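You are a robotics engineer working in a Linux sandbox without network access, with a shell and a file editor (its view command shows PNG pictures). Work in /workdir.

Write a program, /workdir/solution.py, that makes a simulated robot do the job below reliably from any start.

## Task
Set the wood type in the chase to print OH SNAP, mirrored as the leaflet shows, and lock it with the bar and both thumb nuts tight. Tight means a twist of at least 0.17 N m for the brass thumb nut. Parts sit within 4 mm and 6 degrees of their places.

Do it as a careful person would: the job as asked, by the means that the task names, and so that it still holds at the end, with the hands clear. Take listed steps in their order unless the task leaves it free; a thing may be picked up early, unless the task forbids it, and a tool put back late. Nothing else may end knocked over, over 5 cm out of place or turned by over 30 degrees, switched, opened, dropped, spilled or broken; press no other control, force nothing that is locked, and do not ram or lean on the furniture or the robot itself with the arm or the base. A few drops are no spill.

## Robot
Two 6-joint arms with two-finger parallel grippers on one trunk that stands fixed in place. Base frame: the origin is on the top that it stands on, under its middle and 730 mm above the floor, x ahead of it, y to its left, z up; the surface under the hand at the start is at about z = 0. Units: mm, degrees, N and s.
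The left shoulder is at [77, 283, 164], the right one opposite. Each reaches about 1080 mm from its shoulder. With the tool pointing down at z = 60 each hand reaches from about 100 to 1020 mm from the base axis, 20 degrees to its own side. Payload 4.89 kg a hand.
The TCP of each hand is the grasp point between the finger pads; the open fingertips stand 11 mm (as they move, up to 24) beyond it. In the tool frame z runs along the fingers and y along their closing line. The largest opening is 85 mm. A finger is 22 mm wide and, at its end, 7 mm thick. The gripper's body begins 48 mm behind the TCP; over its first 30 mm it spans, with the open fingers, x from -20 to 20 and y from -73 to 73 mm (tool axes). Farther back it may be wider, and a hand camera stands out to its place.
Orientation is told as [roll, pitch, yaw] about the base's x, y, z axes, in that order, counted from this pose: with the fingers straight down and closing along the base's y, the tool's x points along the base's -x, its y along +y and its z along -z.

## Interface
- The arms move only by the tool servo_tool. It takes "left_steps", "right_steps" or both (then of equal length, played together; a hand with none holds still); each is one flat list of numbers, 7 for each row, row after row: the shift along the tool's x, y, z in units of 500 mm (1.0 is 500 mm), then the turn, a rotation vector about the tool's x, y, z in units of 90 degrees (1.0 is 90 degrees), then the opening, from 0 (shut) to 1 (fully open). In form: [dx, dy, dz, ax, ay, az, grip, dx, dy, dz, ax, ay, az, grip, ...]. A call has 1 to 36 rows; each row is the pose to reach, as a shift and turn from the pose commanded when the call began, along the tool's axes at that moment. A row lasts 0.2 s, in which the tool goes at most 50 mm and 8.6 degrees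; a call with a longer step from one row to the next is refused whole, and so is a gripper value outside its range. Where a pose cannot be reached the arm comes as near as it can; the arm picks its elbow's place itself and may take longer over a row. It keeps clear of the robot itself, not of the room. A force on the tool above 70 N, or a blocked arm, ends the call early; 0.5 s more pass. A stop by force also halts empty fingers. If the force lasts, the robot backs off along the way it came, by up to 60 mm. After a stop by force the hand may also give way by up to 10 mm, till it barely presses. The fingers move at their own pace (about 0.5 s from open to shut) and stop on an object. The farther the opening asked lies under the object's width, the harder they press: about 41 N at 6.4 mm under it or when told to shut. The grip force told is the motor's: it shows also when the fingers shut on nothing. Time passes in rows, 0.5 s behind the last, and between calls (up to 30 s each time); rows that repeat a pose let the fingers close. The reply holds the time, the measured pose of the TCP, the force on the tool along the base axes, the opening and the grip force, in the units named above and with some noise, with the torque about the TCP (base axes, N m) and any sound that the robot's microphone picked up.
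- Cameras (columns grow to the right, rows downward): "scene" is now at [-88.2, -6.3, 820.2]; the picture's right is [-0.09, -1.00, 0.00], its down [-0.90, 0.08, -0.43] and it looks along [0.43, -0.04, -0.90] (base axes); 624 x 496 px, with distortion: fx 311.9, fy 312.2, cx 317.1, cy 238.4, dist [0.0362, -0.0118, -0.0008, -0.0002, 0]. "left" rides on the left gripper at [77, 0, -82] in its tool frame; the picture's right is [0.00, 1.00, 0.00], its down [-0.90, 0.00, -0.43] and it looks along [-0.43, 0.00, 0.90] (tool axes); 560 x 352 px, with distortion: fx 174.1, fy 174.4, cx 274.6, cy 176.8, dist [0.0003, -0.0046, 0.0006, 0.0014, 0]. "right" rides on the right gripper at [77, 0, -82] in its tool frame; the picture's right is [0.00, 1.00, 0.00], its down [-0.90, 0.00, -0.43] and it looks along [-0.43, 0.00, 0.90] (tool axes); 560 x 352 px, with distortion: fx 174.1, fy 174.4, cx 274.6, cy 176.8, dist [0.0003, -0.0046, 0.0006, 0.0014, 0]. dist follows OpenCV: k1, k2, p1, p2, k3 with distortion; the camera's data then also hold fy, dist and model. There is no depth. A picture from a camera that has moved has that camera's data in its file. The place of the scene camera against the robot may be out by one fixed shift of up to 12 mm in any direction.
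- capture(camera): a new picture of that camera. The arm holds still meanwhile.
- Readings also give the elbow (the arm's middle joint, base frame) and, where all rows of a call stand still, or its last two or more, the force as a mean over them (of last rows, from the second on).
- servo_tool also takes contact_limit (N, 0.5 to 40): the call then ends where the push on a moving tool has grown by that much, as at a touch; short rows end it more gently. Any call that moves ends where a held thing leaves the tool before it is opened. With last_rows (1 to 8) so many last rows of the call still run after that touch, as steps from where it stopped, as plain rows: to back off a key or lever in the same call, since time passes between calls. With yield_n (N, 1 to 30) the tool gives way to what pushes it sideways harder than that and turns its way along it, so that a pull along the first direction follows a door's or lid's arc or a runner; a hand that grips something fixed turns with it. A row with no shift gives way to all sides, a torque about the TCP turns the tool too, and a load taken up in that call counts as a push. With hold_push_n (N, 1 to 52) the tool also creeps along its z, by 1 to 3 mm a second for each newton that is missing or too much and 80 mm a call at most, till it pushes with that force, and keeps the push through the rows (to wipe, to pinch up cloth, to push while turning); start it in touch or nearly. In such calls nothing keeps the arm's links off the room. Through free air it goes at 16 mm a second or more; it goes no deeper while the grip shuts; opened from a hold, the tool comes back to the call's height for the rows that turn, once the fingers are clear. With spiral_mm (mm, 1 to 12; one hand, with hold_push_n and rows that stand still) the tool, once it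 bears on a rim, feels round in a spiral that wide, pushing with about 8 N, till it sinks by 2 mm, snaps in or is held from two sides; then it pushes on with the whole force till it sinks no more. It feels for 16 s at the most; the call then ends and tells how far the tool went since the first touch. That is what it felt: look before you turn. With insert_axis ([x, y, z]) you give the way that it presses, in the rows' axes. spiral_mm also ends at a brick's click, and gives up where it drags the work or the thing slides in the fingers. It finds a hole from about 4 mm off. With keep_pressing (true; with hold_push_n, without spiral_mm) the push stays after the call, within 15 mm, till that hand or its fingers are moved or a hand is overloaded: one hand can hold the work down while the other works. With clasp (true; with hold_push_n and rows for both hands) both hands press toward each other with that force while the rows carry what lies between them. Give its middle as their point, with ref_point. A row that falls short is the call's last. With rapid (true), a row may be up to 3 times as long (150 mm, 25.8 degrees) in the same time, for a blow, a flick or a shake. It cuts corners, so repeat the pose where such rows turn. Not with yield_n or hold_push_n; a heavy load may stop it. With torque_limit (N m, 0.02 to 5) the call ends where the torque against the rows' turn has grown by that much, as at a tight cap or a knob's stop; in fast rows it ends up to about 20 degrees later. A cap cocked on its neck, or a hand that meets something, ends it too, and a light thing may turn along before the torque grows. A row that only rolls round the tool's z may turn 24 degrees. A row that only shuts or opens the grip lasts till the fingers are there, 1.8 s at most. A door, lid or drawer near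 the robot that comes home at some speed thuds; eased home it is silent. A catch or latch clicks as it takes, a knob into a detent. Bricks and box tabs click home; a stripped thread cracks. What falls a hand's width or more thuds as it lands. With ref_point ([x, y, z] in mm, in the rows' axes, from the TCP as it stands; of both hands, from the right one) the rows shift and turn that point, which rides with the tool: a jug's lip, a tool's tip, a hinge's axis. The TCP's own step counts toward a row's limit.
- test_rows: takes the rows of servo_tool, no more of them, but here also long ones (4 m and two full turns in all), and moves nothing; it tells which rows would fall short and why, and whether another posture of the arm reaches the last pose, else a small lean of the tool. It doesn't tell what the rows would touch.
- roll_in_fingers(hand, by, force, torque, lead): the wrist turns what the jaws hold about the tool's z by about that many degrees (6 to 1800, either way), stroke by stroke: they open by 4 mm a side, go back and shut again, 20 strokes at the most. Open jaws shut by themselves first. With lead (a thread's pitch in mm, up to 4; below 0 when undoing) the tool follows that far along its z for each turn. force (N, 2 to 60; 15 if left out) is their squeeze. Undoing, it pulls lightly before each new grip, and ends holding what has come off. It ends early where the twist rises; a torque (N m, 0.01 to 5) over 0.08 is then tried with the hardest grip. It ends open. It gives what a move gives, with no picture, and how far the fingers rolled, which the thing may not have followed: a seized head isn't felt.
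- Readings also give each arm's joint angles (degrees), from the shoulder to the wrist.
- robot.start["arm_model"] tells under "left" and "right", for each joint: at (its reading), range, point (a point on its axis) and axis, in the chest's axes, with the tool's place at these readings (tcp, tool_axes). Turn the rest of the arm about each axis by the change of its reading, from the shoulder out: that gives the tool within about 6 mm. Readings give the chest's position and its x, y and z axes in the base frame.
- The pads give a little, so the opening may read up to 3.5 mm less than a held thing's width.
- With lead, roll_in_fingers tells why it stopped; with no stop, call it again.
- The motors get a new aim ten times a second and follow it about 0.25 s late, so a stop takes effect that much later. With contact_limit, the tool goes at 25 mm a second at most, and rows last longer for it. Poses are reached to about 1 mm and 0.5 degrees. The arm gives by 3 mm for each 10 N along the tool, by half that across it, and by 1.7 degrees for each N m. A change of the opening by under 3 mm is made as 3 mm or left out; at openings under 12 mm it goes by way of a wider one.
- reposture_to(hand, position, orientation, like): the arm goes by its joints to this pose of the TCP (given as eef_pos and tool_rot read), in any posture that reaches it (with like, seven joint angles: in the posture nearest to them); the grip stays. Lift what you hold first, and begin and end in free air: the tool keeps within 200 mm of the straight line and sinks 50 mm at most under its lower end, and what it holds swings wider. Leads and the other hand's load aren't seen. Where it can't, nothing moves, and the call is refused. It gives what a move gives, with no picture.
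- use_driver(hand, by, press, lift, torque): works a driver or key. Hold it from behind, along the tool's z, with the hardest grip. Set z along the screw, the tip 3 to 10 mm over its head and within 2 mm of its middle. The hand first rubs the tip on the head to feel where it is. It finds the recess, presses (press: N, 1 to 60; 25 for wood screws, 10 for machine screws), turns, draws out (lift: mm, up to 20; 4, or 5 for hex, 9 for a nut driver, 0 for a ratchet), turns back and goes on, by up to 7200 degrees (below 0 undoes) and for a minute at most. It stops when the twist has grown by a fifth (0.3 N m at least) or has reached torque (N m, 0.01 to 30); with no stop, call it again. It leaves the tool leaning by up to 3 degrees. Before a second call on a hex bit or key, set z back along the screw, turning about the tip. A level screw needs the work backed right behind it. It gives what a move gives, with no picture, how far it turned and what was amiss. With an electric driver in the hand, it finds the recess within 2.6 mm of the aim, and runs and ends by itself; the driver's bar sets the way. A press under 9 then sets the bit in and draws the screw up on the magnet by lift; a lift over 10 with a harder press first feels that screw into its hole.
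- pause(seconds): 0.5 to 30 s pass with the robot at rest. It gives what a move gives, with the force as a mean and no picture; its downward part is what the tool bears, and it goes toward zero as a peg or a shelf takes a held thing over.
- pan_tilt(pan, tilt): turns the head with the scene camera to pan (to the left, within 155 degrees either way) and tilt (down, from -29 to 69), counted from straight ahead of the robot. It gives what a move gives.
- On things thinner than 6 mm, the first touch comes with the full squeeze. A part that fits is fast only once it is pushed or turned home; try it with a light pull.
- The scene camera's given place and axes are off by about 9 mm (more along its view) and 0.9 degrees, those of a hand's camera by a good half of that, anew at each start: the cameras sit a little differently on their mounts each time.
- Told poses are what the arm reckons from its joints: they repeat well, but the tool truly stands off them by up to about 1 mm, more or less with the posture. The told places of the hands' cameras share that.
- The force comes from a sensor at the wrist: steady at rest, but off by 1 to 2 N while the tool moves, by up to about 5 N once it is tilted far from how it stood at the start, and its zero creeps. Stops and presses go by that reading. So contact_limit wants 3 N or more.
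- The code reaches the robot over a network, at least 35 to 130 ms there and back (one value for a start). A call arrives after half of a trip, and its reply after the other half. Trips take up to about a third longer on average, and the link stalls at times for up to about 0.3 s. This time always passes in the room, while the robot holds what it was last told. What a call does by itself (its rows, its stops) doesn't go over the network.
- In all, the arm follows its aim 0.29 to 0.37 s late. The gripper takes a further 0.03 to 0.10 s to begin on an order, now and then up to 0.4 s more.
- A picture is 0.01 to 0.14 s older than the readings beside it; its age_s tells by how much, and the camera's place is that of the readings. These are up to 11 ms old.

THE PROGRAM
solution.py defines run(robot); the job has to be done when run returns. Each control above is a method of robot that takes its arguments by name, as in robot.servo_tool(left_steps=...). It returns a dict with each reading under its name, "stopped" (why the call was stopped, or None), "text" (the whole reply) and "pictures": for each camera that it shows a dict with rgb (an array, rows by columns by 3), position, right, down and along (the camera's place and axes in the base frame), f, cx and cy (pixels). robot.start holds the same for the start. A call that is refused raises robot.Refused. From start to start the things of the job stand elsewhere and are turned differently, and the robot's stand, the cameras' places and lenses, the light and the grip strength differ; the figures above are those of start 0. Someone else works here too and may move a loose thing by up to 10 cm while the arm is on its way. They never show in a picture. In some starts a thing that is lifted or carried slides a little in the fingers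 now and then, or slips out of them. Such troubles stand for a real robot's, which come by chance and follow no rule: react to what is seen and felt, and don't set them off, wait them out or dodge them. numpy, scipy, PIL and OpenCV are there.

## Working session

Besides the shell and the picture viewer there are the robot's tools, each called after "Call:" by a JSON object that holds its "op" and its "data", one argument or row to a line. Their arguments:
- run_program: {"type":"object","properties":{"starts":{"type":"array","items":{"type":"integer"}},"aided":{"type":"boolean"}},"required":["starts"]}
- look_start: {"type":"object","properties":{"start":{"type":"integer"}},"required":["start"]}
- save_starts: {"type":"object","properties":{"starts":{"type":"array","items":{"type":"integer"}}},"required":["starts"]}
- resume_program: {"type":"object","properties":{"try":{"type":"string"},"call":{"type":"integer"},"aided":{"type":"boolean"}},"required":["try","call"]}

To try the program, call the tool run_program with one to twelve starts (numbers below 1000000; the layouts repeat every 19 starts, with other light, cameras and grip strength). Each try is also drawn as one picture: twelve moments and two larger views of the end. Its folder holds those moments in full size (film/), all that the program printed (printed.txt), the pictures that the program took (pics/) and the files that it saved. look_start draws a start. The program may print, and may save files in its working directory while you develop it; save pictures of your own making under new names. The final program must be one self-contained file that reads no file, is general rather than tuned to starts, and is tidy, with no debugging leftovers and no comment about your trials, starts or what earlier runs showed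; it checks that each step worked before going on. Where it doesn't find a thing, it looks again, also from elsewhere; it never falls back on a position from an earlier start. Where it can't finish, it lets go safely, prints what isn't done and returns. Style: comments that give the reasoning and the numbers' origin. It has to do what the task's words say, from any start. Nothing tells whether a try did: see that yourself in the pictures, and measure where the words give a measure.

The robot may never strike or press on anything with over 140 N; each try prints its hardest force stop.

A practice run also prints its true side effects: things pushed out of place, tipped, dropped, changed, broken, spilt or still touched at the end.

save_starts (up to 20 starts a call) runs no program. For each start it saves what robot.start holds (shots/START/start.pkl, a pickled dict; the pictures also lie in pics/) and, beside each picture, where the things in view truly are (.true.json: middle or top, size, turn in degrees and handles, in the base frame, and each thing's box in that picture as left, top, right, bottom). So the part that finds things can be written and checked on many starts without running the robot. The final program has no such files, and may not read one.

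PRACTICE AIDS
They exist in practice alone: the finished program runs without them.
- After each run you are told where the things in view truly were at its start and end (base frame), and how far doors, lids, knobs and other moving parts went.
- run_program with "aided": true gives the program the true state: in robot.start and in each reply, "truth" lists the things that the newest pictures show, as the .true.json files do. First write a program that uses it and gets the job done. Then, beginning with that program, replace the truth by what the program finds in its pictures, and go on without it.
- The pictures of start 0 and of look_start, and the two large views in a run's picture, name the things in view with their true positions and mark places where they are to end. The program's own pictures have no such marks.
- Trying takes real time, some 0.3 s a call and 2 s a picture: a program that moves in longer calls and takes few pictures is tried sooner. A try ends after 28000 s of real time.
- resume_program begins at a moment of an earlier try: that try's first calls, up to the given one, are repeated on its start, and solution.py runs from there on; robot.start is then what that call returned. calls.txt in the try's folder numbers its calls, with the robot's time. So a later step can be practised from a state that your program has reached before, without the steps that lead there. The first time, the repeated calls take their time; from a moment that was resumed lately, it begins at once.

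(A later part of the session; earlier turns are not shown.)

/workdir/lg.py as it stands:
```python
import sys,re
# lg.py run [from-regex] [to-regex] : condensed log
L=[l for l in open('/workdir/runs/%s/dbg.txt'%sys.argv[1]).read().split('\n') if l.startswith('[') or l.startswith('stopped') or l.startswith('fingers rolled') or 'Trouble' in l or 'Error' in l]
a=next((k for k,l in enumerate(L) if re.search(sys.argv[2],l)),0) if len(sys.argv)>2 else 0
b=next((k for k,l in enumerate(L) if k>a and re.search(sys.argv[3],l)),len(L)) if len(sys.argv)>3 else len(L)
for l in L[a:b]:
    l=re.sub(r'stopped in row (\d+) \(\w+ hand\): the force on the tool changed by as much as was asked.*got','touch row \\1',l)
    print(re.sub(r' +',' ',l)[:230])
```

```bash
cd /workdir && python lg.py 012_start1 'step spacer' 'step ging' | grep -v survey | head -14| cut -c1-170; python lg.py 012_start1 'step H' | head -24 | cut -c1-200; echo; python lg.py 012_start3 'step P' | grep -E 'aside|inspect' | head -24 | cut -c1-150
```

```text
[84] == step spacer cpu 49
[91] inspect 2 space [402. 437. 17.] tilt 0 sure 1 score 181 lead 67 share 0.72 match 1.00 | space d [ 0.3 -0.2 -0.1] tilt 0
[96] hover left space [402. 437. 17.] tilt 0 sure 1 score 174 lead 0 share 0.93 match 1.00 | space d [ 0.3 0.1 -0.1] tilt 0
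[99] gripped 17.90 18.00 [0.1 0.1 1.3]
[101] stop left stopped in row 10 (left hand): the held thing left the tool; the commanded pose is now the measured one [-194.02 -14.09 -1.67] [0.5 0. 0.3] [389.8 264.3 7
[101] SETBACK the spacer slipped out
[110] dropped space [391. 298. 17.] tilt 0 sure 0 score 110 lead 69 share 0.57 match 1.00 | space d [2.1 5.3 0. ] tilt 0
[110] == step spacer cpu 51
[115] inspect 2 space [393. 303. 17.] tilt 0 sure 1 score 191 lead 197 share 0.85 match 1.00 | space d [ 0.1 -0.3 -0.1] tilt 0
[120] chase 0.66 [-0.11 0.11 0.13] 0.30
[120] == step spacer cpu 52
[125] hover left space [392. 308. 17.] tilt 0 sure 1 score -73 lead 0 share 0.16 match 1.00 | space d [26.2 88.4 -0.1] tilt 0
[125] SETBACK the spacer is not where it was
[125] == step spacer cpu 52
[245] == step H cpu 98
[253] inspect 2 P [ 214. -272. 22.] tilt 0 sure 1 score 115 lead 24 share 0.79 match 0.79 | P d [-0.2 -0.3 0.6] tilt 0
[259] inspect 2 H [ 526. -179. 13.] tilt 89 sure 0 score 95 lead 26 share 0.75 match 0.67 | H d [ 0.4 -0.1 0.3] tilt 90
[263] inspect 3 H [ 526. -179. 12.] tilt 89 sure 0 score 88 lead 30 share 0.76 match 0.67 | H d [0.5 0. 0.5] tilt 90
[263] aside H right [ -0. -90. -0.] lean 15.09 grip [-0. -1. -0.] [-0.97 0. 0.26] [19.2 0. -5.14] opening 46.00
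[271] hover right H [ 526. -179. 12.] tilt 89 sure 0 score 59 lead 0 share 0.79 match nan | H d [-0.2 0.3 0.6] tilt 90
[274] gripped 34.10 34.00 [-0.4 0.4 0.9]
[276] in hand H share [0.75 0.75] shift [-0.43 -0.02 0.26] turn [ 0. 0.42 -0. ] grip [18.63 -0.02 -5.56]
[279] put aside [ -0. -90. -0.] [ 450.7 -206.5 42. ] [-0.2 0.6 1.1]
[282] == step H cpu 102
[287] inspect 2 H [ 455. -209. 24.] tilt 89 sure 0 score 116 lead 24 share 0.75 match 0.67 | H d [ 0.5 -0.1 0.4] tilt 90
[290] inspect 3 H [ 455. -209. 24.] tilt 89 sure 0 score 105 lead 15 share 0.77 match 0.67 | H d [ 0.4 -0.1 0.4] tilt 90
[290] aside H right [0. 0. 0.] lean 44.94 grip [0. 1. 0.] [ 0.71 0. -0.71] [-14.06 0. 14.06] opening 52.00
[291] stop right stopped in row 20 (right hand): the arm was blocked (hand on something outside); the commanded pose is now the measured one [1.66 0.12 0.26] [2.5 0.9 0.7] [ 491.1 -230.4 68.4]
[291] SETBACK the arm was stopped on its way
[291] == step H cpu 104
[291] aside H right [0. 0. 0.] lean 44.94 grip [0. 1. 0.] [ 0.71 0. -0.71] [-14.06 0. 14.06] opening 52.00
[292] stop right stopped in row 2 (right hand): the arm was blocked (hand on something outside); the commanded pose is now the measured one [14.9 -5.23 1.75] [3.3 0.8 0.4] [ 479.4 -229.7 76.7]
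[292] SETBACK the arm was stopped on its way
[292] == step H cpu 104
[292] aside H right [0. 0. 0.] lean 44.94 grip [0. 1. 0.] [ 0.71 0. -0.71] [-14.06 0. 14.06] opening 52.00
[293] stop right stopped in row 2 (right hand): the arm was blocked (hand on something outside); the commanded pose is now the measured one [13.15 -7.42 6.78] [3.3 0.7 1. ] [ 476.3 -230.4 71.9]
[293] SETBACK the arm was stopped on its way
[293] == step H cpu 104

[268] inspect 2 E [ 346. -330. 23.] tilt 0 sure 1 score 114 lead 32 share 0.82 match 0.79 | E d [-0.6 -0.4 0.3] tilt 0
[279] inspect 2 P [ 159. -289. 12.] tilt 89 sure 1 score 65 lead 17 share 0.77 match 0.74 | P d [-0.8 -0.2 0.2] tilt 90
[279] aside P right [ -0. -90. -0.] lean 30.04 grip [0. 1. 0.] [-0.87 0. 0.5 ] [17.22 0. -9.94] opening 52.00
[298] put aside [ -0. -90. -0.] [ 444.8 -419.9 39.6] [0.3 0.4 1. ]
[305] inspect 2 P [ 435. -420. 23.] tilt 89 sure 0 score 103 lead 17 share 0.60 match 0.38 | P d [-0.7 -0.5 0.1] tilt 90
[307] inspect 3 P [ 435. -420. 23.] tilt 89 sure 0 score 91 lead 6 share 0.53 match 0.37 | P d [-0.5 -0.3 -0.1] tilt 90
[307] aside P left [0. 0. 0.] lean 44.94 grip [0. 1. 0.] [-0.71 0. -0.71] [14.06 0. 14.06] opening 52.00
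[319] aside P left [0. 0. 0.] lean 44.94 grip [-0. -1. -0.] [-0.71 0. -0.71] [14.06 0. 14.06] opening 52.00
[327] aside P left [0. 0. 0.] lean 44.94 grip [0. 1. 0.] [-0.71 0. -0.71] [16.53 0. 16.53] opening 52.00
[335] aside P left [0. 0. 0.] lean 44.94 grip [-0. -1. -0.] [-0.71 0. -0.71] [16.53 0. 16.53] opening 52.00
[343] aside P right [ -0. -90. -0.] lean 0.06 grip [0. 1. 0.] [-1. 0. -0.] [19.88 0. 0. ] opening 52.00
[358] put aside [ -0. -90. -0.] [ 434.7 -419.3 43.3] [-1.5 0. 3.2]
[365] inspect 2 P [ 435. -419. 23.] tilt 89 sure 0 score 112 lead 22 share 0.60 match 0.50 | P d [-0.4 0.1 -0. ] tilt 90
[367] inspect 3 P [ 435. -419. 23.] tilt 89 sure 0 score 99 lead 12 share 0.52 match 0.48 | P d [-0.4 0.1 -0.1] tilt 90
[367] aside P left [0. 0. 0.] lean 44.92 grip [0. 1. 0.] [-0.71 0. -0.71] [14.06 0. 14.06] opening 52.00
[379] aside P left [0. 0. 0.] lean 44.92 grip [-0. -1. -0.] [-0.71 0. -0.71] [14.06 0. 14.06] opening 52.00
[387] aside P left [0. 0. 0.] lean 44.92 grip [0. 1. 0.] [-0.71 0. -0.71] [16.53 0. 16.53] opening 52.00
[395] aside P left [0. 0. 0.] lean 44.92 grip [-0. -1. -0.] [-0.71 0. -0.71] [16.53 0. 16.53] opening 52.00
[403] aside P right [ -0. -90. -0.] lean 0.08 grip [0. 1. 0.] [-1. 0. -0.] [19.88 0. 0. ] opening 52.00
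[418] put aside [ -0. -90. -0.] [ 435.1 -419.1 43.1] [-1.8 -0.3 3.6]
[425] inspect 2 P [ 435. -419. 23.] tilt 89 sure 0 score 104 lead 19 share 0.62 match 0.43 | P d [-0.1 0.1 -0.1] tilt 90
[427] inspect 3 P [ 435. -419. 23.] tilt 89 sure 0 score 97 lead 12 share 0.60 match 0.43 | P d [-0.1 0.1 -0.1] tilt 90
[427] aside P left [0. 0. 0.] lean 44.92 grip [0. 1. 0.] [-0.71 0. -0.71] [14.06 0. 14.06] opening 52.00
[439] aside P left [0. 0. 0.] lean 44.92 grip [-0. -1. -0.] [-0.71 0. -0.71] [14.06 0. 14.06] opening 52.00Traceback (most recent call last):
  File "/workdir/lg.py", line 8, in <module>
    print(re.sub(r' +',' ',l)[:230])
    ~~~~~^^^^^^^^^^^^^^^^^^^^^^^^^^^
BrokenPipeError: [Errno 32] Broken pipe
```

```bash
cd /workdir && ls && wc -l src/*.py && cat src/a_head.py src/b_robot.py src/c_hand.py
```

```text
ba.pkl
ba2.pkl
build.sh
dev1.py
dev_collect.py
dev_head.py
dev_rec.py
dl.py
dv.py
ed.py
kin0.py
lg.py
lib0.py
mont.py
mounts.pkl
pics
runs
shots
solution.py
src
start0
t1.py
t10.py
t11.py
t12.py
t13.py
t14.py
t15.py
t16.py
t17.py
t18.py
t19.py
t2.py
t20.py
t21.py
t22.py
t23.py
t24.py
t25.py
t26.py
t2b.py
t3.py
t4.py
t5.py
t6.py
t7.py
t8.py
t9.py
tr.py
v
x1.py
   77 src/a_head.py
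  152 src/b_robot.py
  113 src/c_hand.py
  256 src/d_vision.py
  132 src/e_parts.py
  283 src/f_find.py
  324 src/g_cell.py
  447 src/h_job.py
 1784 total
"""Set OH SNAP! in the printing chase as the leaflet shows, and lock it up."""
import collections
import contextlib
import functools
import itertools

import cv2
import numpy as np
from scipy import sparse
from scipy.spatial.transform import Rotation

# Units: mm, degrees, N.  A pose is a 4x4 matrix in the base frame.

X, Y, Z = np.eye(3)


class Trouble(Exception):
    """A step that cannot be done."""


class Setback(Exception):
    """A step that went wrong and may be tried again."""


def pose(shift=(0, 0, 0), turn=(0, 0, 0)):
    """Pose from a shift and a rotation vector."""
    T = np.eye(4)
    T[:3, :3] = cv2.Rodrigues(np.radians(np.array(turn, float)))[0]
    T[:3, 3] = shift
    return T


def frame(x, y, z, origin):
    return np.vstack([np.column_stack([x, y, z, origin]), [0, 0, 0, 1]])


def inv(T):
    return frame(*T[:3, :3], -T[:3, 3] @ T[:3, :3])


def apply(T, points):
    """Points (n, 3) carried by one pose or by a stack of poses."""
    return points @ np.swapaxes(T[..., :3, :3], -1, -2) + T[..., None, :3, 3]


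def turn_of(T):
    return Rotation.from_matrix(T[..., :3, :3]).as_rotvec(degrees=True)


def shifted(T, by):
    return pose(by) @ T


def norm(v):
    return np.linalg.norm(v, axis=-1)


def unit(v):
    return v / np.maximum(norm(v), 1e-9)[..., None]


def angle(a, b):
    return np.degrees(np.arccos(np.clip((unit(a) * unit(b)).sum(-1), -1, 1)))


def wrap(degrees):
    return (degrees + 180) % 360 - 180


def grid(*axes):
    return np.stack(np.meshgrid(*axes, indexing='ij'), -1).reshape(-1, len(axes))


def corners(low, high):
    return grid(*zip(low, high)).astype(float)


# ------------------------------------------------------------ the robot's shape

SIDES = {'left': 1, 'right': -1}
DOWN = pose(turn=180 * Y)                 # the tool at roll = pitch = yaw = 0
CAMERA = pose((77, 0, -82), (0, 0, 90)) @ pose(turn=-25.5 * X)   # nominal mount
FULL_GAP = 85.0
# Link lengths and joint ranges as arm_model gives them, the ranges 5 degrees in.
BASE, UPPER, FORE, ASIDE, WRIST, TOOL = (60, 420, 164), 425, 392, 134, 100, 242
LOWEST = np.array([-165, -90, 12, -61, 15, -170])
HIGHEST = np.array([165, 107, 159, 268, 165, 170])
# Capsules round base, shoulder, upper arm, elbow, forearm, three wrist links,
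# knuckles, two fingers and camera; then the foot and pole of the head's mast.
RADII = np.array([62, 60, 50, 55, 38, 40, 40, 40, 20, 10, 10, 22])
MAST = np.array([[[0, 0, 0], [0, 0, 25]], [[-55, 0, 70], [50, 0, 60]], [[-55, 0, 70], [-55, 0, 900]]], float)
MAST_RADII = np.array([45, 25, 30])


def tool_pose(position, yaw=0.0, lean=(0, 0, 0)):
    """Fingers down, turned by yaw, then leant by a rotation vector in the tool's axes."""
    return pose(position, yaw * Z) @ DOWN @ pose(turn=lean)


def fingertip(gap):
    """Reach of the fingertips beyond the TCP: 11 mm when open, 24 mm near shut,
    because each finger swings on a 57.5 mm link."""
    return np.sqrt(57.5 ** 2 - (gap / 2 - 5.7) ** 2) - 33


def hand_hulls(gap):
    """The hand as convex pieces in tool axes (sizes from pictures of one hand
    taken by the other)."""
    g, t = gap / 2, fingertip(gap)
    finger = [corners((-11, g, t - 8), (11, g + 7, t)),
              corners((-11, g, t - 41), (11, g + 12, t - 8)),
              np.vstack([corners((-14, g + 2, t - 56), (14, g + 34, t - 46)),
                         corners((-14, g + 2, t - 41), (14, g + 14, t - 41))]),
              np.vstack([corners((-18, g + 2, t - 56), (18, g + 34, t - 56)),
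                         corners((-20, 5, -85), (20, 72, -75))])]
    return finger + [piece * [1, -1, 1] for piece in finger] + [
        corners((-20, -35, -100), (20, 35, -50)),       # palm
        corners((-55, -38, -130), (38, 38, -82)),       # body
        corners((60, -22, -122), (101, 22, -82))]       # camera


@functools.lru_cache(None)
def hand_points(gap):
    """Corners of the hand's pieces, with points between them; densest on the fingertips."""
    points = []
    for k, piece in enumerate(hand_hulls(gap)):
        for t in (0, 0.25, 0.5) if k in (0, 4) else (0, 0.5):
            points.append((t * piece[:, None] + (1 - t) * piece[None]).reshape(-1, 3))
    return np.unique(np.round(np.vstack(points), 1), axis=0)


def posture(side, poses):
    """Joint angles (nan out of reach) and capsule ends for a stack of tool poses,
    with the elbow up and the wrist as at the start."""
    s = SIDES[side]
    base = np.array(BASE) * [1, s, 1.0]
    x, y, z, p = (poses[:, :3, k] for k in range(4))
    wrist = p - TOOL * z
    w = wrist - base
    with np.errstate(invalid='ignore'):
        heading = np.arctan2(w[:, 1], w[:, 0]) + s * np.arcsin(ASIDE / norm(w[:, :2]))
        out = np.outer(np.cos(heading), X) + np.outer(np.sin(heading), Y)
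        inward = s * np.cross(out, Z)
        link = unit(np.cross(z, -s * inward))
        v = w - WRIST * link
        far, up = (v * out).sum(1), v[:, 2]
        bend = np.arccos((far ** 2 + up ** 2 - UPPER ** 2 - FORE ** 2) / (2 * UPPER * FORE))
    lift = np.arctan2(far, up) - np.arctan2(FORE * np.sin(bend), UPPER + FORE * np.cos(bend))
    joints = np.degrees(np.stack([
        -s * heading, lift, bend, lift + bend - np.arctan2(-link[:, 2], (link * out).sum(1)),
        np.arccos((z * inward).sum(1)), -s * np.arctan2((y * link).sum(1), -(x * link).sum(1))], 1))
    elbow = base + UPPER * (np.sin(lift)[:, None] * out + np.outer(np.cos(lift), Z))
    knuckle = wrist - WRIST * link - ASIDE * inward
    b = base + 0 * p
    arm = [(b - 150 * Z, b + 20 * Z), (b + 38 * inward, b + 158 * inward),
           (b + 138 * inward, elbow + 138 * inward), (elbow + 27 * inward, elbow + 147 * inward),
           (elbow + 7 * inward, knuckle + 7 * inward), (knuckle - 13 * inward, knuckle + 127 * inward),
           (wrist - WRIST * link, wrist), (wrist - 20 * z, p - 110 * z)]
    hand = apply(poses, np.array([[0, -55, -60], [0, 55, -60], [0, 50, -30], [0, 48, 5], [0, -50, -30],
                                  [0, -48, 5], [40, 0, -115], [82, 0, -100.0]]))
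    return joints, np.concatenate([np.transpose(arm, (2, 0, 1, 3)), hand.reshape(-1, 4, 2, 3)], 1)


def capsule_gaps(ends, radii, others, other_radii):
    """For each of a stack of capsule sets, the least gap to another set."""
    a, u = ends[:, :, None, 0], ends[:, :, None, 1] - ends[:, :, None, 0]
    b, v = others[..., None, :, 0, :], others[..., None, :, 1, :] - others[..., None, :, 0, :]
    near = b + v / 2
    for _ in range(4):                     # project to and fro between the two axes
        mine = a + u * np.clip(((near - a) * u).sum(-1) / (u * u).sum(-1), 0, 1)[..., None]
        near = b + v * np.clip(((mine - b) * v).sum(-1) / (v * v).sum(-1), 0, 1)[..., None]
    return (norm(mine - near) - radii[:, None] - other_radii).min((1, 2))


def robot_gaps(side, poses, other_arm):
    """Room between an arm and the rest of the robot at each pose; -1 out of reach."""
    joints, ends = posture(side, poses)
    gaps = np.minimum.reduce([
        capsule_gaps(ends[:, 1:], RADII[1:], other_arm, RADII),
        capsule_gaps(ends[:, 2:], RADII[2:], MAST, MAST_RADII) + 10,   # the mast needs less room
        capsule_gaps(ends[:, 5:], RADII[5:], ends[:, :3], RADII[:3])])
    return np.where(((joints > LOWEST) & (joints < HIGHEST)).all(1), gaps, -1), joints, ends


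def box_gaps(points, boxes):
    """Signed distance from points (..., 3) to the nearest of some boxes (pose, half size), up to 80."""
    flat = points.reshape(-1, 3)
    gaps = np.full(len(flat), 80.0)
    x, y, z = flat.T.copy()
    for T, half in boxes:
        (a, b, c), (u, v, w) = T[:3, 3], np.abs(T[:3, :3]) @ half + 80
        near = np.nonzero((np.abs(z - c) < w) & (np.abs(y - b) < v) & (np.abs(x - a) < u))[0]
        q = np.abs((flat[near] - T[:3, 3]) @ T[:3, :3]) - half
        gaps[near] = np.minimum(gaps[near], norm(np.maximum(q, 0)) + np.minimum(q.max(-1), 0))
    return gaps.reshape(points.shape[:-1])


def room_gaps(side, poses, points, boxes):
    """Room between the boxes and an arm with these points on its tool, at each pose."""
    links = np.nan_to_num(posture(side, poses)[1][:, 3:8], nan=1000)
    along = links[:, :, :1] + np.linspace(0, 1, 5)[:, None] * (links[:, :, 1:] - links[:, :, :1])
    return np.minimum((box_gaps(along, boxes).min(2) - RADII[3:8]).min(1),
                      box_gaps(apply(poses, points), boxes).min(1))


def lean_and_yaw(side, T):
    """Split a tool pose into a lean (base axes) and a yaw.  The yaw is counted
    round from the arm's heading, so that blending it never passes the wrist's stop."""
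    lean = unit(np.cross(-Z, T[:3, 2])) * angle(-Z, T[:3, 2])
    yaw = turn_of(pose(turn=-lean) @ T @ DOWN)[2]
    joints = posture(side, T[None])[0][0]
    guess = np.nan_to_num(SIDES[side] * (joints[5] - joints[0]))
    return lean, guess + wrap(yaw - guess)


def blend(side, start, stops, step=40.0):
    """Poses from start through the stops, at most step mm and 7.5 degrees apart."""
    poses = []
    for end in stops:
        (lean0, yaw0), (lean1, yaw1) = lean_and_yaw(side, start), lean_and_yaw(side, end)
        way = end[:3, 3] - start[:3, 3]
        n = int(max(norm(way) / step, (abs(yaw1 - yaw0) + norm(lean1 - lean0)) / 7.5)) + 1
        for t in np.arange(1, n + 1) / n:
            poses.append(pose(start[:3, 3] + t * way, lean0 + t * (lean1 - lean0))
                         @ pose(turn=(yaw0 + t * (yaw1 - yaw0)) * Z) @ DOWN)
        start = end
    return np.array(poses)


class Hand:
    """One arm: plays poses as rows and keeps the pose commanded (aim) and read (told)."""

    def __init__(self, robot, side):
        self.robot, self.side = robot, side
        self.read(robot.start)
        self.aim = self.told
        self.opening = min(self.gap, FULL_GAP)
        self.mount = np.eye(4)             # how the camera really sits on its mount
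        self.heading = None                # where it is parked; None while it works
        self.held, self.grasp = None, None     # a thing, and its pose in the tool's axes

    def read(self, reply):
        self.told = pose(reply[self.side + '_eef_pos'])
        self.told[:3, :3] = Rotation.from_euler(
            'xyz', reply[self.side + '_tool_rot'], degrees=True).as_matrix() @ DOWN[:3, :3]
        self.gap = reply[self.side + '_finger_gap']
        self.force = np.array(reply[self.side + '_force'])
        self.torque = np.array(reply[self.side + '_torque'])

    def rows(self, poses):
        steps = inv(self.aim) @ np.array(poses)
        turns = turn_of(steps)
        for before, turn in zip(turns, turns[1:]):         # count on past half a turn
            if norm(turn - before) > 180:
                turn -= 360 * unit(turn)
        rows = np.column_stack([steps[:, :3, 3] / 500, turns / 90, np.full(len(steps), self.opening / FULL_GAP)])
        return {self.side + '_steps': rows.ravel().tolist()}

    def calls(self, poses):
        """Cut poses into calls of at most 36 rows and under half a turn each."""
        start, part, turned = self.aim, [], 0
        for T in poses:
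            step = norm(turn_of(inv(start) @ T))
            if len(part) == 36 or turned + step > 170:
                yield part
                part, turned = [], 0
            start, part, turned = T, part + [T], turned + step
        yield part

    def can_play(self, poses):
        """Ask the robot itself whether it would follow these poses."""
        sample = np.unique(np.linspace(0, len(poses) - 1, 36).astype(int))
        try:
            text = self.robot.test_rows(**self.rows(poses[sample]))['text']
            if 'fall short' in text: log('test', text[:40], text[text.find('('):][:150])  # dbg
            return 'fall short' not in text
        except self.robot.Refused:         # too long to be tested
            return True

    def play(self, poses, opening=None, **options):
        """Run the poses; returns why the motion was stopped, or None."""
        if opening is not None:
            self.opening = float(np.clip(opening, 0, FULL_GAP))
        for part in list(self.calls(poses)):
            reply = self.robot.servo_tool(**self.rows(part), **options)
            self.read(reply)
            off = inv(part[-1]) @ self.told
            if reply['stopped'] or norm(off[:3, 3]) > 5 or norm(turn_of(off)) > 3:
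                self.aim = self.told
                if 'as was asked' not in str(reply['stopped']): log('stop', self.side, reply['stopped'], off[:3, 3], self.force, self.told[:3, 3])  # dbg
                if self.held and 'left the tool' in str(reply['stopped']):
                    raise Setback('the %s slipped out' % self.held.name)
                return reply['stopped'] or 'fell short'
            # Rows count from the pose commanded, which is not told after a stop; the
            # readings scatter round it by 0.3 mm, so let them correct it gradually.
            self.aim = part[-1] @ pose(0.25 * off[:3, 3], 0.25 * turn_of(off)) if norm(self.force) < 6 else part[-1]
        return None

    def move(self, goal, step=40.0, **options):
        """Straight to the goal; the last row is repeated so that the arm settles."""
        poses = list(blend(self.side, self.aim, [goal], step))
        return self.play(poses + poses[-1:], **options)

    def feel(self, goal):
        """Creep toward the goal; True if something was met.  The limit is well over
        the 2 N that the sensor errs by, and 6 mm a second keeps the overshoot small."""
        return bool(self.move(goal, step=1.2, contact_limit=5))

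    def grip(self, opening):
        self.play([self.aim] * 4, opening)

    def roll(self, by, **options):
        """Turn what is held stroke by stroke; returns why that was stopped, or None."""
        reply = self.robot.roll_in_fingers(hand=self.side, by=float(by), **options)
        self.read(reply)
        self.aim, self.opening = self.told, self.gap
        log('roll', by, reply.get('fingers rolled'), reply['stopped'], self.told[:3, 3], self.gap)  # dbg
        return reply['stopped']

    def held_width(self):
        return 2 * self.held.shape.half @ np.abs(self.grasp[1, :3]).round()

    def holds(self):
        """Whether the jaws still stand on the thing: empty, they shut 10 mm further."""
        return -6.5 < self.gap - self.held_width() < 6.5

    def arm(self):
        return posture(self.side, self.told[None])[1][0]

    def points(self):
        """Points on the hand and on what it holds, in tool axes."""
        points = hand_points(round(self.gap))
        if self.held:
            points = np.vstack([points, apply(self.grasp, self.held.shape.edges[::3, :3])])
        return points

    def parked(self, heading):
        """Folded up high and turned outward by heading, out of the other arm's way."""
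        s = SIDES[self.side]
        return pose(np.array(BASE) * [1, s, 0], s * heading * Z) @ tool_pose((380, -s * ASIDE, 380))
```

```bash
cd /workdir && cat src/g_cell.py
```

```text
# ------------------------------------------------------- moving and looking round

HEADINGS = (40, 90, 10, 130, 155)          # where the idle arm may be parked
SELF_ROOM = 28                             # what the controller keeps between the links


def viewpoints(at):
    """Tool poses that turn the camera on a spot: from all round, steep or slanting, near or far."""
    poses, costs = [], []
    for side, slant, distance, swing in grid(range(0, 360, 30), (15, 30, 42), (160, 230), (0, -30, 30)):
        eye = at + distance * (pose(turn=side * Z) @ pose(turn=slant * Y))[:3, 2]
        T = tool_pose((0, 0, 0), side + 180 + swing, (25.5 - slant) * Y)
        poses.append(shifted(T, eye - (T @ CAMERA)[:3, 3]))
        costs.append(distance / 50 + abs(swing) / 50)
    return np.array(poses), np.array(costs)


def yaws_near(thing, spread):
    """Headings to try for a thing: all round for a small one, near its present one for a strip."""
    if thing.shape in SMALL:
        return range(0, 360, 10)
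    return np.degrees(np.arctan2(thing.pose[1, 0], thing.pose[0, 0])) + np.linspace(-spread, spread, 9)


class Cell:
    """The two arms and what is known of the table.  One arm works at a time."""

    def __init__(self, robot):
        self.robot = robot
        self.hands = [Hand(robot, side) for side in SIDES]
        self.board = self.chase = self.leaflet = None
        self.loose, self.fixed = [], []    # things that lie about, and things that are set
        self.surveyed = False              # True while nothing is known to have moved since the survey
        self.random = np.random.default_rng(0)

    def other(self, hand):
        return self.hands[hand is self.hands[0]]

    def boxes(self, but=None):
        """All that the arms must keep off."""
        boxes = [(pose(-50 * Z), np.array([3000, 3000, 50]))]
        if self.chase:
            B, C = self.board.pose, self.chase.pose
            boxes += [(B @ pose(-20 * Z), np.r_[BOARD_HALF, 20]), (C @ pose(-10 * Z), CHASE.half), self.leaflet]
            boxes += [(C @ pose((low + high) / 2), (high - low) / 2) for low, high in CHASE.solids]
            for s in (-1, 1):
                boxes.append((C @ pose((s * STUD[0], STUD[1], 0)), np.array([3, 3, STUD_TOP])))
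                # Past the surveyed area stands clutter: low at first, further out another leaflet.
                boxes += [(B @ pose((s * (near + 400), 0, 0)), np.array([400, 600, top]))
                          for near, top in ((530, 60), (690, 270))]
        return boxes + [thing.box() for thing in self.loose + self.fixed if thing is not but]

    def parkings(self, hand, poses):
        """Headings of the idle arm, the present one first, and for each the poses that it leaves in reach."""
        idle = self.other(hand)
        headings = sorted(HEADINGS, key=lambda heading: heading != idle.heading)
        arms = posture(idle.side, np.array([idle.parked(heading) for heading in headings]))[1]
        return headings, np.array([robot_gaps(hand.side, poses, arm)[0] > SELF_ROOM for arm in arms])

    def routes(self, hand, goal):
        """Lists of stops toward a goal: straight, then up and over, then by chance places."""
        start = hand.aim
        yield [goal]
        for z in (100, 170, 260, 350):
            up, over = (shifted(T, max(0, z - T[2, 3]) * Z) for T in (start, goal))
            yield from ([up, goal], [over, goal], [up, over, goal])
        for _ in range(150):
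            place = self.random.uniform((220, -350, 130), (420, 350, 360))
            ends = [T @ pose(-self.random.choice([0, 50, 110]) * Z) for T in (start, goal)]
            turned = [shifted(T, place - T[:3, 3]) for T in ends]
            yield [ends[0], *[turned, turned[:1], turned[1:]][self.random.integers(3)], ends[1], goal]

    def route(self, hand, goal):
        """The first route that keeps clear of the robot and the room, or None."""
        idle, boxes, points = self.other(hand).arm(), self.boxes(), hand.points()
        ends = np.array([hand.aim, goal])
        # Where the way begins or ends in a tight place, that much room has to do.
        self_room = min(SELF_ROOM, robot_gaps(hand.side, ends, idle)[0][0] - 2)
        room = np.minimum(10, room_gaps(hand.side, ends, points, boxes) - 1)
        if robot_gaps(hand.side, ends, idle)[0][1] < self_room:
            return None
        refusals = 0
        for stops in self.routes(hand, goal):
            poses = blend(hand.side, hand.aim, stops, 20)
            gaps, joints, _ = robot_gaps(hand.side, np.vstack([ends[:1], poses]), idle)
            if gaps[1:].min() < max(self_room, 0) or np.abs(np.diff(joints, axis=0)).max() > 25:
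                continue
            need = np.minimum(10, (room + 0.05 * norm(poses[:, None, :3, 3] - ends[:, :3, 3])).min(1))
            if (room_gaps(hand.side, poses, points, boxes) >= need).all():
                if gaps.min() > 70 or hand.can_play(poses):
                    return stops
                refusals += 1
                if refusals == 8:
                    break
        return None

    def travel(self, hand, goal):
        stops = self.route(hand, goal)
        if stops is None:
            return False
        hand.heading = None
        for stop in stops:                 # a load is carried at 100 mm a second
            if norm((stop - hand.aim).ravel()) > 0.01 and hand.move(stop, step=20 if hand.held else 40):
                raise Setback('the arm was stopped on its way')
        return True

    def park(self, hand, heading=HEADINGS[0]):
        """Fold the arm in front, then swing it round its base from heading to heading."""
        ring = sorted(HEADINGS)
        while hand.heading != heading:
            if hand.heading is None:
                step = min(heading, HEADINGS[0])
            else:
                step = ring[ring.index(hand.heading) + np.sign(heading - hand.heading)]
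            if not self.travel(hand, hand.parked(step)):
                return False
            hand.heading = step
        return True

    def go(self, hand, goal, then=()):
        """Bring the tool to a pose, with the idle arm parked so that it and the poses
        that follow are in reach.  False if there is no way."""
        idle = self.other(hand)
        headings, free = self.parkings(hand, np.array([goal, *then]))
        for heading in np.array(headings)[free.all(1)][:3]:
            # This arm may have to make way before the idle one can turn.
            if self.park(idle, heading) or (self.park(hand) and self.park(idle, heading)):
                if hand.heading is not None:
                    self.park(hand, min(hand.heading, HEADINGS[0]))
                if self.travel(hand, goal):
                    return True
        log('no way', hand.side, goal[:3, 3], 'from', hand.aim[:3, 3], free.all(1))  # dbg
        return False

    def look(self, hand, margin=4):
        links = [*zip(hand.arm()[:3], RADII), *zip(self.other(hand).arm(), RADII), *zip(MAST, MAST_RADII)]
        return View(self.robot.capture(camera=hand.side)['pictures'][hand.side], hand, links, margin)

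    def look_from(self, hand, wishes, margin=4):
        """Views from tool poses given over the chase as (x, y, z, yaw, lean); a pose that
        is out of reach is moved forward and up till it can be had."""
        views = []
        for x, y, z, yaw, lean in wishes:
            for k in range(6):
                T = self.chase.pose @ tool_pose((x, y + 15 * k, z + 8 * k), 90 + yaw, lean * Y)
                if room_gaps(hand.side, T[None], hand.points(), self.boxes())[0] > 15 and self.go(hand, T):
                    views.append(self.look(hand, margin))
                    break
        return views

    def wake(self):
        """Lift both hands off the leaflet, park them and find the chase with the head."""
        for hand in self.hands:
            hand.move(shifted(hand.aim, (-20, 0, max(0, 350 - hand.aim[2, 3]))))
        for hand in self.hands:
            self.park(hand)
        links = [link for hand in self.hands for link in zip(hand.arm(), RADII)]
        for pan, tilt in (None, None), (0, 62), (20, 55), (-20, 55):
            if pan is not None:
                self.robot.pan_tilt(pan=pan, tilt=tilt)
            view = View(self.robot.capture(camera='scene')['pictures']['scene'], None, links)
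            self.board, self.chase = find_board([view], BOARD_TOP + 5)
            if self.chase:
                # Till the leaflet is measured, take it for a wall all along the board.
                self.leaflet = (self.board.pose @ pose((0, BOARD_HALF[1], 0), -20 * X) @ pose((0, 60, 141)),
                                np.array([600, 60, 141]))
                return
        raise Trouble('the chase was not found')

    def calibrate(self, hand):
        """Find the chase and the camera's true mount together, from views all round the chase."""
        s = SIDES[hand.side]
        views = self.look_from(hand, [
            (0, 15, 80, 0, 0), (0, 20, 75, 0, 22), (s * -25, -10, 80, s * 90, 0), (s * -15, -10, 90, s * 90, -20),
            (s * 25, -10, 80, s * -90, 0), (s * 27, -10, 75, s * -90, 20), (0, -25, 80, s * -160, 0)], 14)
        chase = find_board(views, PLATE_TOP)[1] or Thing(CHASE, self.chase.pose)
        share = fit(chase, views, (10, 10, 0.7, 0.1, 0.1, 3), (12, 12, 8, 8, 6, 4, 3, 2, 1.5, 1.5), mount=hand)
        log('calibrated', hand.side, len(views), share, chase.at, turn_of(chase.pose), hand.mount[:3, 3], turn_of(hand.mount))  # dbg
        if len(views) < 4 or share < 0.5:
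            hand.mount = np.eye(4)
            return []
        self.chase = chase
        for view in views:
            view.mask(4)
        return views

    def sweep(self, hand):
        """Views of this hand's half of the table; the last ones look down by the arms' feet and the mast."""
        s = SIDES[hand.side]
        return self.look_from(hand, [(-s * x, y, 150, s * yaw, 0) for x, y, yaw in (
            (-20, 50, 90), (110, 50, 90), (250, 50, 90), (390, 50, 90), (330, -70, 150), (300, -90, -90),
            (160, -90, -90), (20, -90, -90), (70, -130, -150), (110, -110, 130))])

    def survey(self, first=False):
        """Look over the whole table and list what lies about."""
        views = []
        for hand in self.hands:
            if first:
                views += self.calibrate(hand) or self.calibrate(hand)
                if not any(view.hand is hand for view in views):
                    raise Trouble('the %s camera cannot make out the chase' % hand.side)
            views += self.sweep(hand)
        self.board = find_board(views, BOARD_TOP)[0] or self.board
        self.loose, self.leaflet = find_things(views, self.board, self.chase, self.fixed)
        self.surveyed = True
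        names = [thing.name for thing in self.loose + self.fixed]
        for thing in self.loose:
            thing.sure &= names.count(thing.name) <= 1 + (thing.name == 'nut') and thing.shape in SMALL
        log('board', self.board.at, turn_of(self.board.pose))  # dbg
        for thing in self.loose: report('survey', thing)  # dbg

    def follow_chase(self, views, held=()):
        """The chase stands loose on the board, so measure it anew; what is set in it moves along."""
        before = self.chase.pose
        share = fit(self.chase, views, (1.5, 1.5, 0.2, 0.02, 0.02, 1), (7, 5, 3, 2, 1.5, 1.5),
                    [thing.box() for thing in (*self.fixed, *held)])
        log('chase', share, (inv(before) @ self.chase.pose)[:3, 3], turn_of(inv(before) @ self.chase.pose)[2])  # dbg
        if share < 0.4:
            self.chase.pose = before
        for thing in self.fixed:
            thing.pose = self.chase.pose @ inv(before) @ thing.pose

    def next_view(self, at, views, facing):
        """Look at a spot from a new side, if possible one that sees a face with this normal."""
        poses, costs = viewpoints(at)
        eyes = (poses @ CAMERA)[:, :3, 3]
        ways = unit(eyes - at)
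        for view in views:
            costs = costs + np.maximum(0, 50 - angle(ways, view.eye - at)) / 12
        costs = costs + np.maximum(0, angle(ways, facing) - 30) / 20
        sight_lines = at + np.linspace(0.2, 1, 9)[:, None, None] * (eyes - at)
        costs[box_gaps(sight_lines, [self.leaflet]).min(0) < 8] = np.inf
        choices = []
        for hand in self.hands:
            free = self.parkings(hand, poses)[1]
            extra = (~free[0]) * 0.5 + (hand.heading is not None) * 0.7 + norm((poses - hand.aim)[:, :3, 0]) * 0.2
            choices += [(costs[k] + extra[k], hand, poses[k]) for k in np.nonzero(free.any(0) & (costs < np.inf))[0]]
        tries = 0
        for _, hand, T in sorted(choices, key=lambda choice: choice[0]):
            if room_gaps(hand.side, T[None], hand.points(), self.boxes())[0] > 12:
                if self.go(hand, T):
                    return self.look(hand)
                tries += 1
                if tries == 6:
                    break
        return None

    def views_of(self, at, count):
        """A few views down on a spot, from different sides."""
        views = []
        for _ in range(count):
            views += filter(None, [self.next_view(at, views, Z)])
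        return views

    def stands_alone(self, thing):
        """False if what was seen is only another look at something known."""
        return box_gaps(thing.at[None], [t.box() for t in self.loose + self.fixed] or [self.leaflet])[0] > 2

    def inspect(self, thing):
        """Look closely at a loose thing and put what is really there in its stead."""
        taken = [t.name for t in self.loose + self.fixed if t.sure and t is not thing and t.name in TYPE]
        shapes = [shape for shape in SMALL if shape.name not in taken]
        if thing.shape not in SMALL or self.chase.covers(thing.at, 0):
            shapes = [thing.shape]
        views, found = [], thing
        for count in range(1, 5):
            # Of an unread block, look at the side where its letter is thought to be.
            facing = found.pose[:3, 2] if found.name in TYPE and found.pose[2, 2] > -0.5 else Z
            view = self.next_view(found.at, views, facing)
            if view is None:
                break
            views.append(view)
            if count > 1:
                found = identify(found.at, shapes, views, self.board, self.chase, yaws_near(found, 4))
                report('inspect %d' % count, found)  # dbg
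                if found is None or found.sure or (count == 3 and abs(found.pose[2, 2]) < 0.2):
                    break
        self.loose.remove(thing)
        if found and self.stands_alone(found):
            found.inspected = True
            self.loose.append(found)

    def find_dropped(self, thing):
        """Search round the spot where a thing was lost.  It may lie on the type,
        where the survey could not tell it by its colour."""
        at = thing.at * [1, 1, 0] + 30 * Z
        views = self.views_of(at, 2)
        self.loose.remove(thing)
        found = [identify(at + step, [thing.shape], views, self.board, self.chase, yaws_near(thing, 20))
                 for step in grid((-18, 0, 18), (-18, 0, 18), [0])]
        found = [guess for guess in found if guess and self.stands_alone(guess)]
        if found:
            self.loose.append(max(found, key=lambda guess: guess.score))
            self.loose[-1].doubt()
            report('dropped', self.loose[-1])  # dbg

    def likeliest(self, name, widely):
        """Inspect what is taken for the thing, and if widely also what else may be it, till it is found.
        A block that lies on its side can't be read well, but it is no spare type: that stands upright."""
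        while True:
            for thing in self.loose:
                if thing.name == name and (thing.sure or thing.inspected and thing.score > 30 and not thing.upright_type()):
                    return thing
            open_ones = [t for t in self.loose if not (t.sure or t.inspected)
                         and (t.name == name or widely and t.shape in SMALL and SHAPES[name] in SMALL)]
            if not open_ones:
                break
            self.inspect(max(open_ones, key=lambda t: (t.name == name, t.score)))
        spares_known = {'E', 'T'} <= {t.name for t in self.loose if t.sure}
        unread = [t for t in self.loose if widely and name in TYPE and t.name in TYPE and not t.sure
                  and t.score > 30 and (spares_known or not t.upright_type())]
        return max(unread, key=lambda t: (t.name == name, t.score), default=None)

    def locate(self, name):
        """The loose thing of this name, or else a block that may turn out to be it."""
        for surveys in range(4):
            if surveys:
                self.survey()
            thing = self.likeliest(name, widely=self.surveyed)
            if thing:
                return thing
        raise Trouble('the %s was not found' % name)
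```

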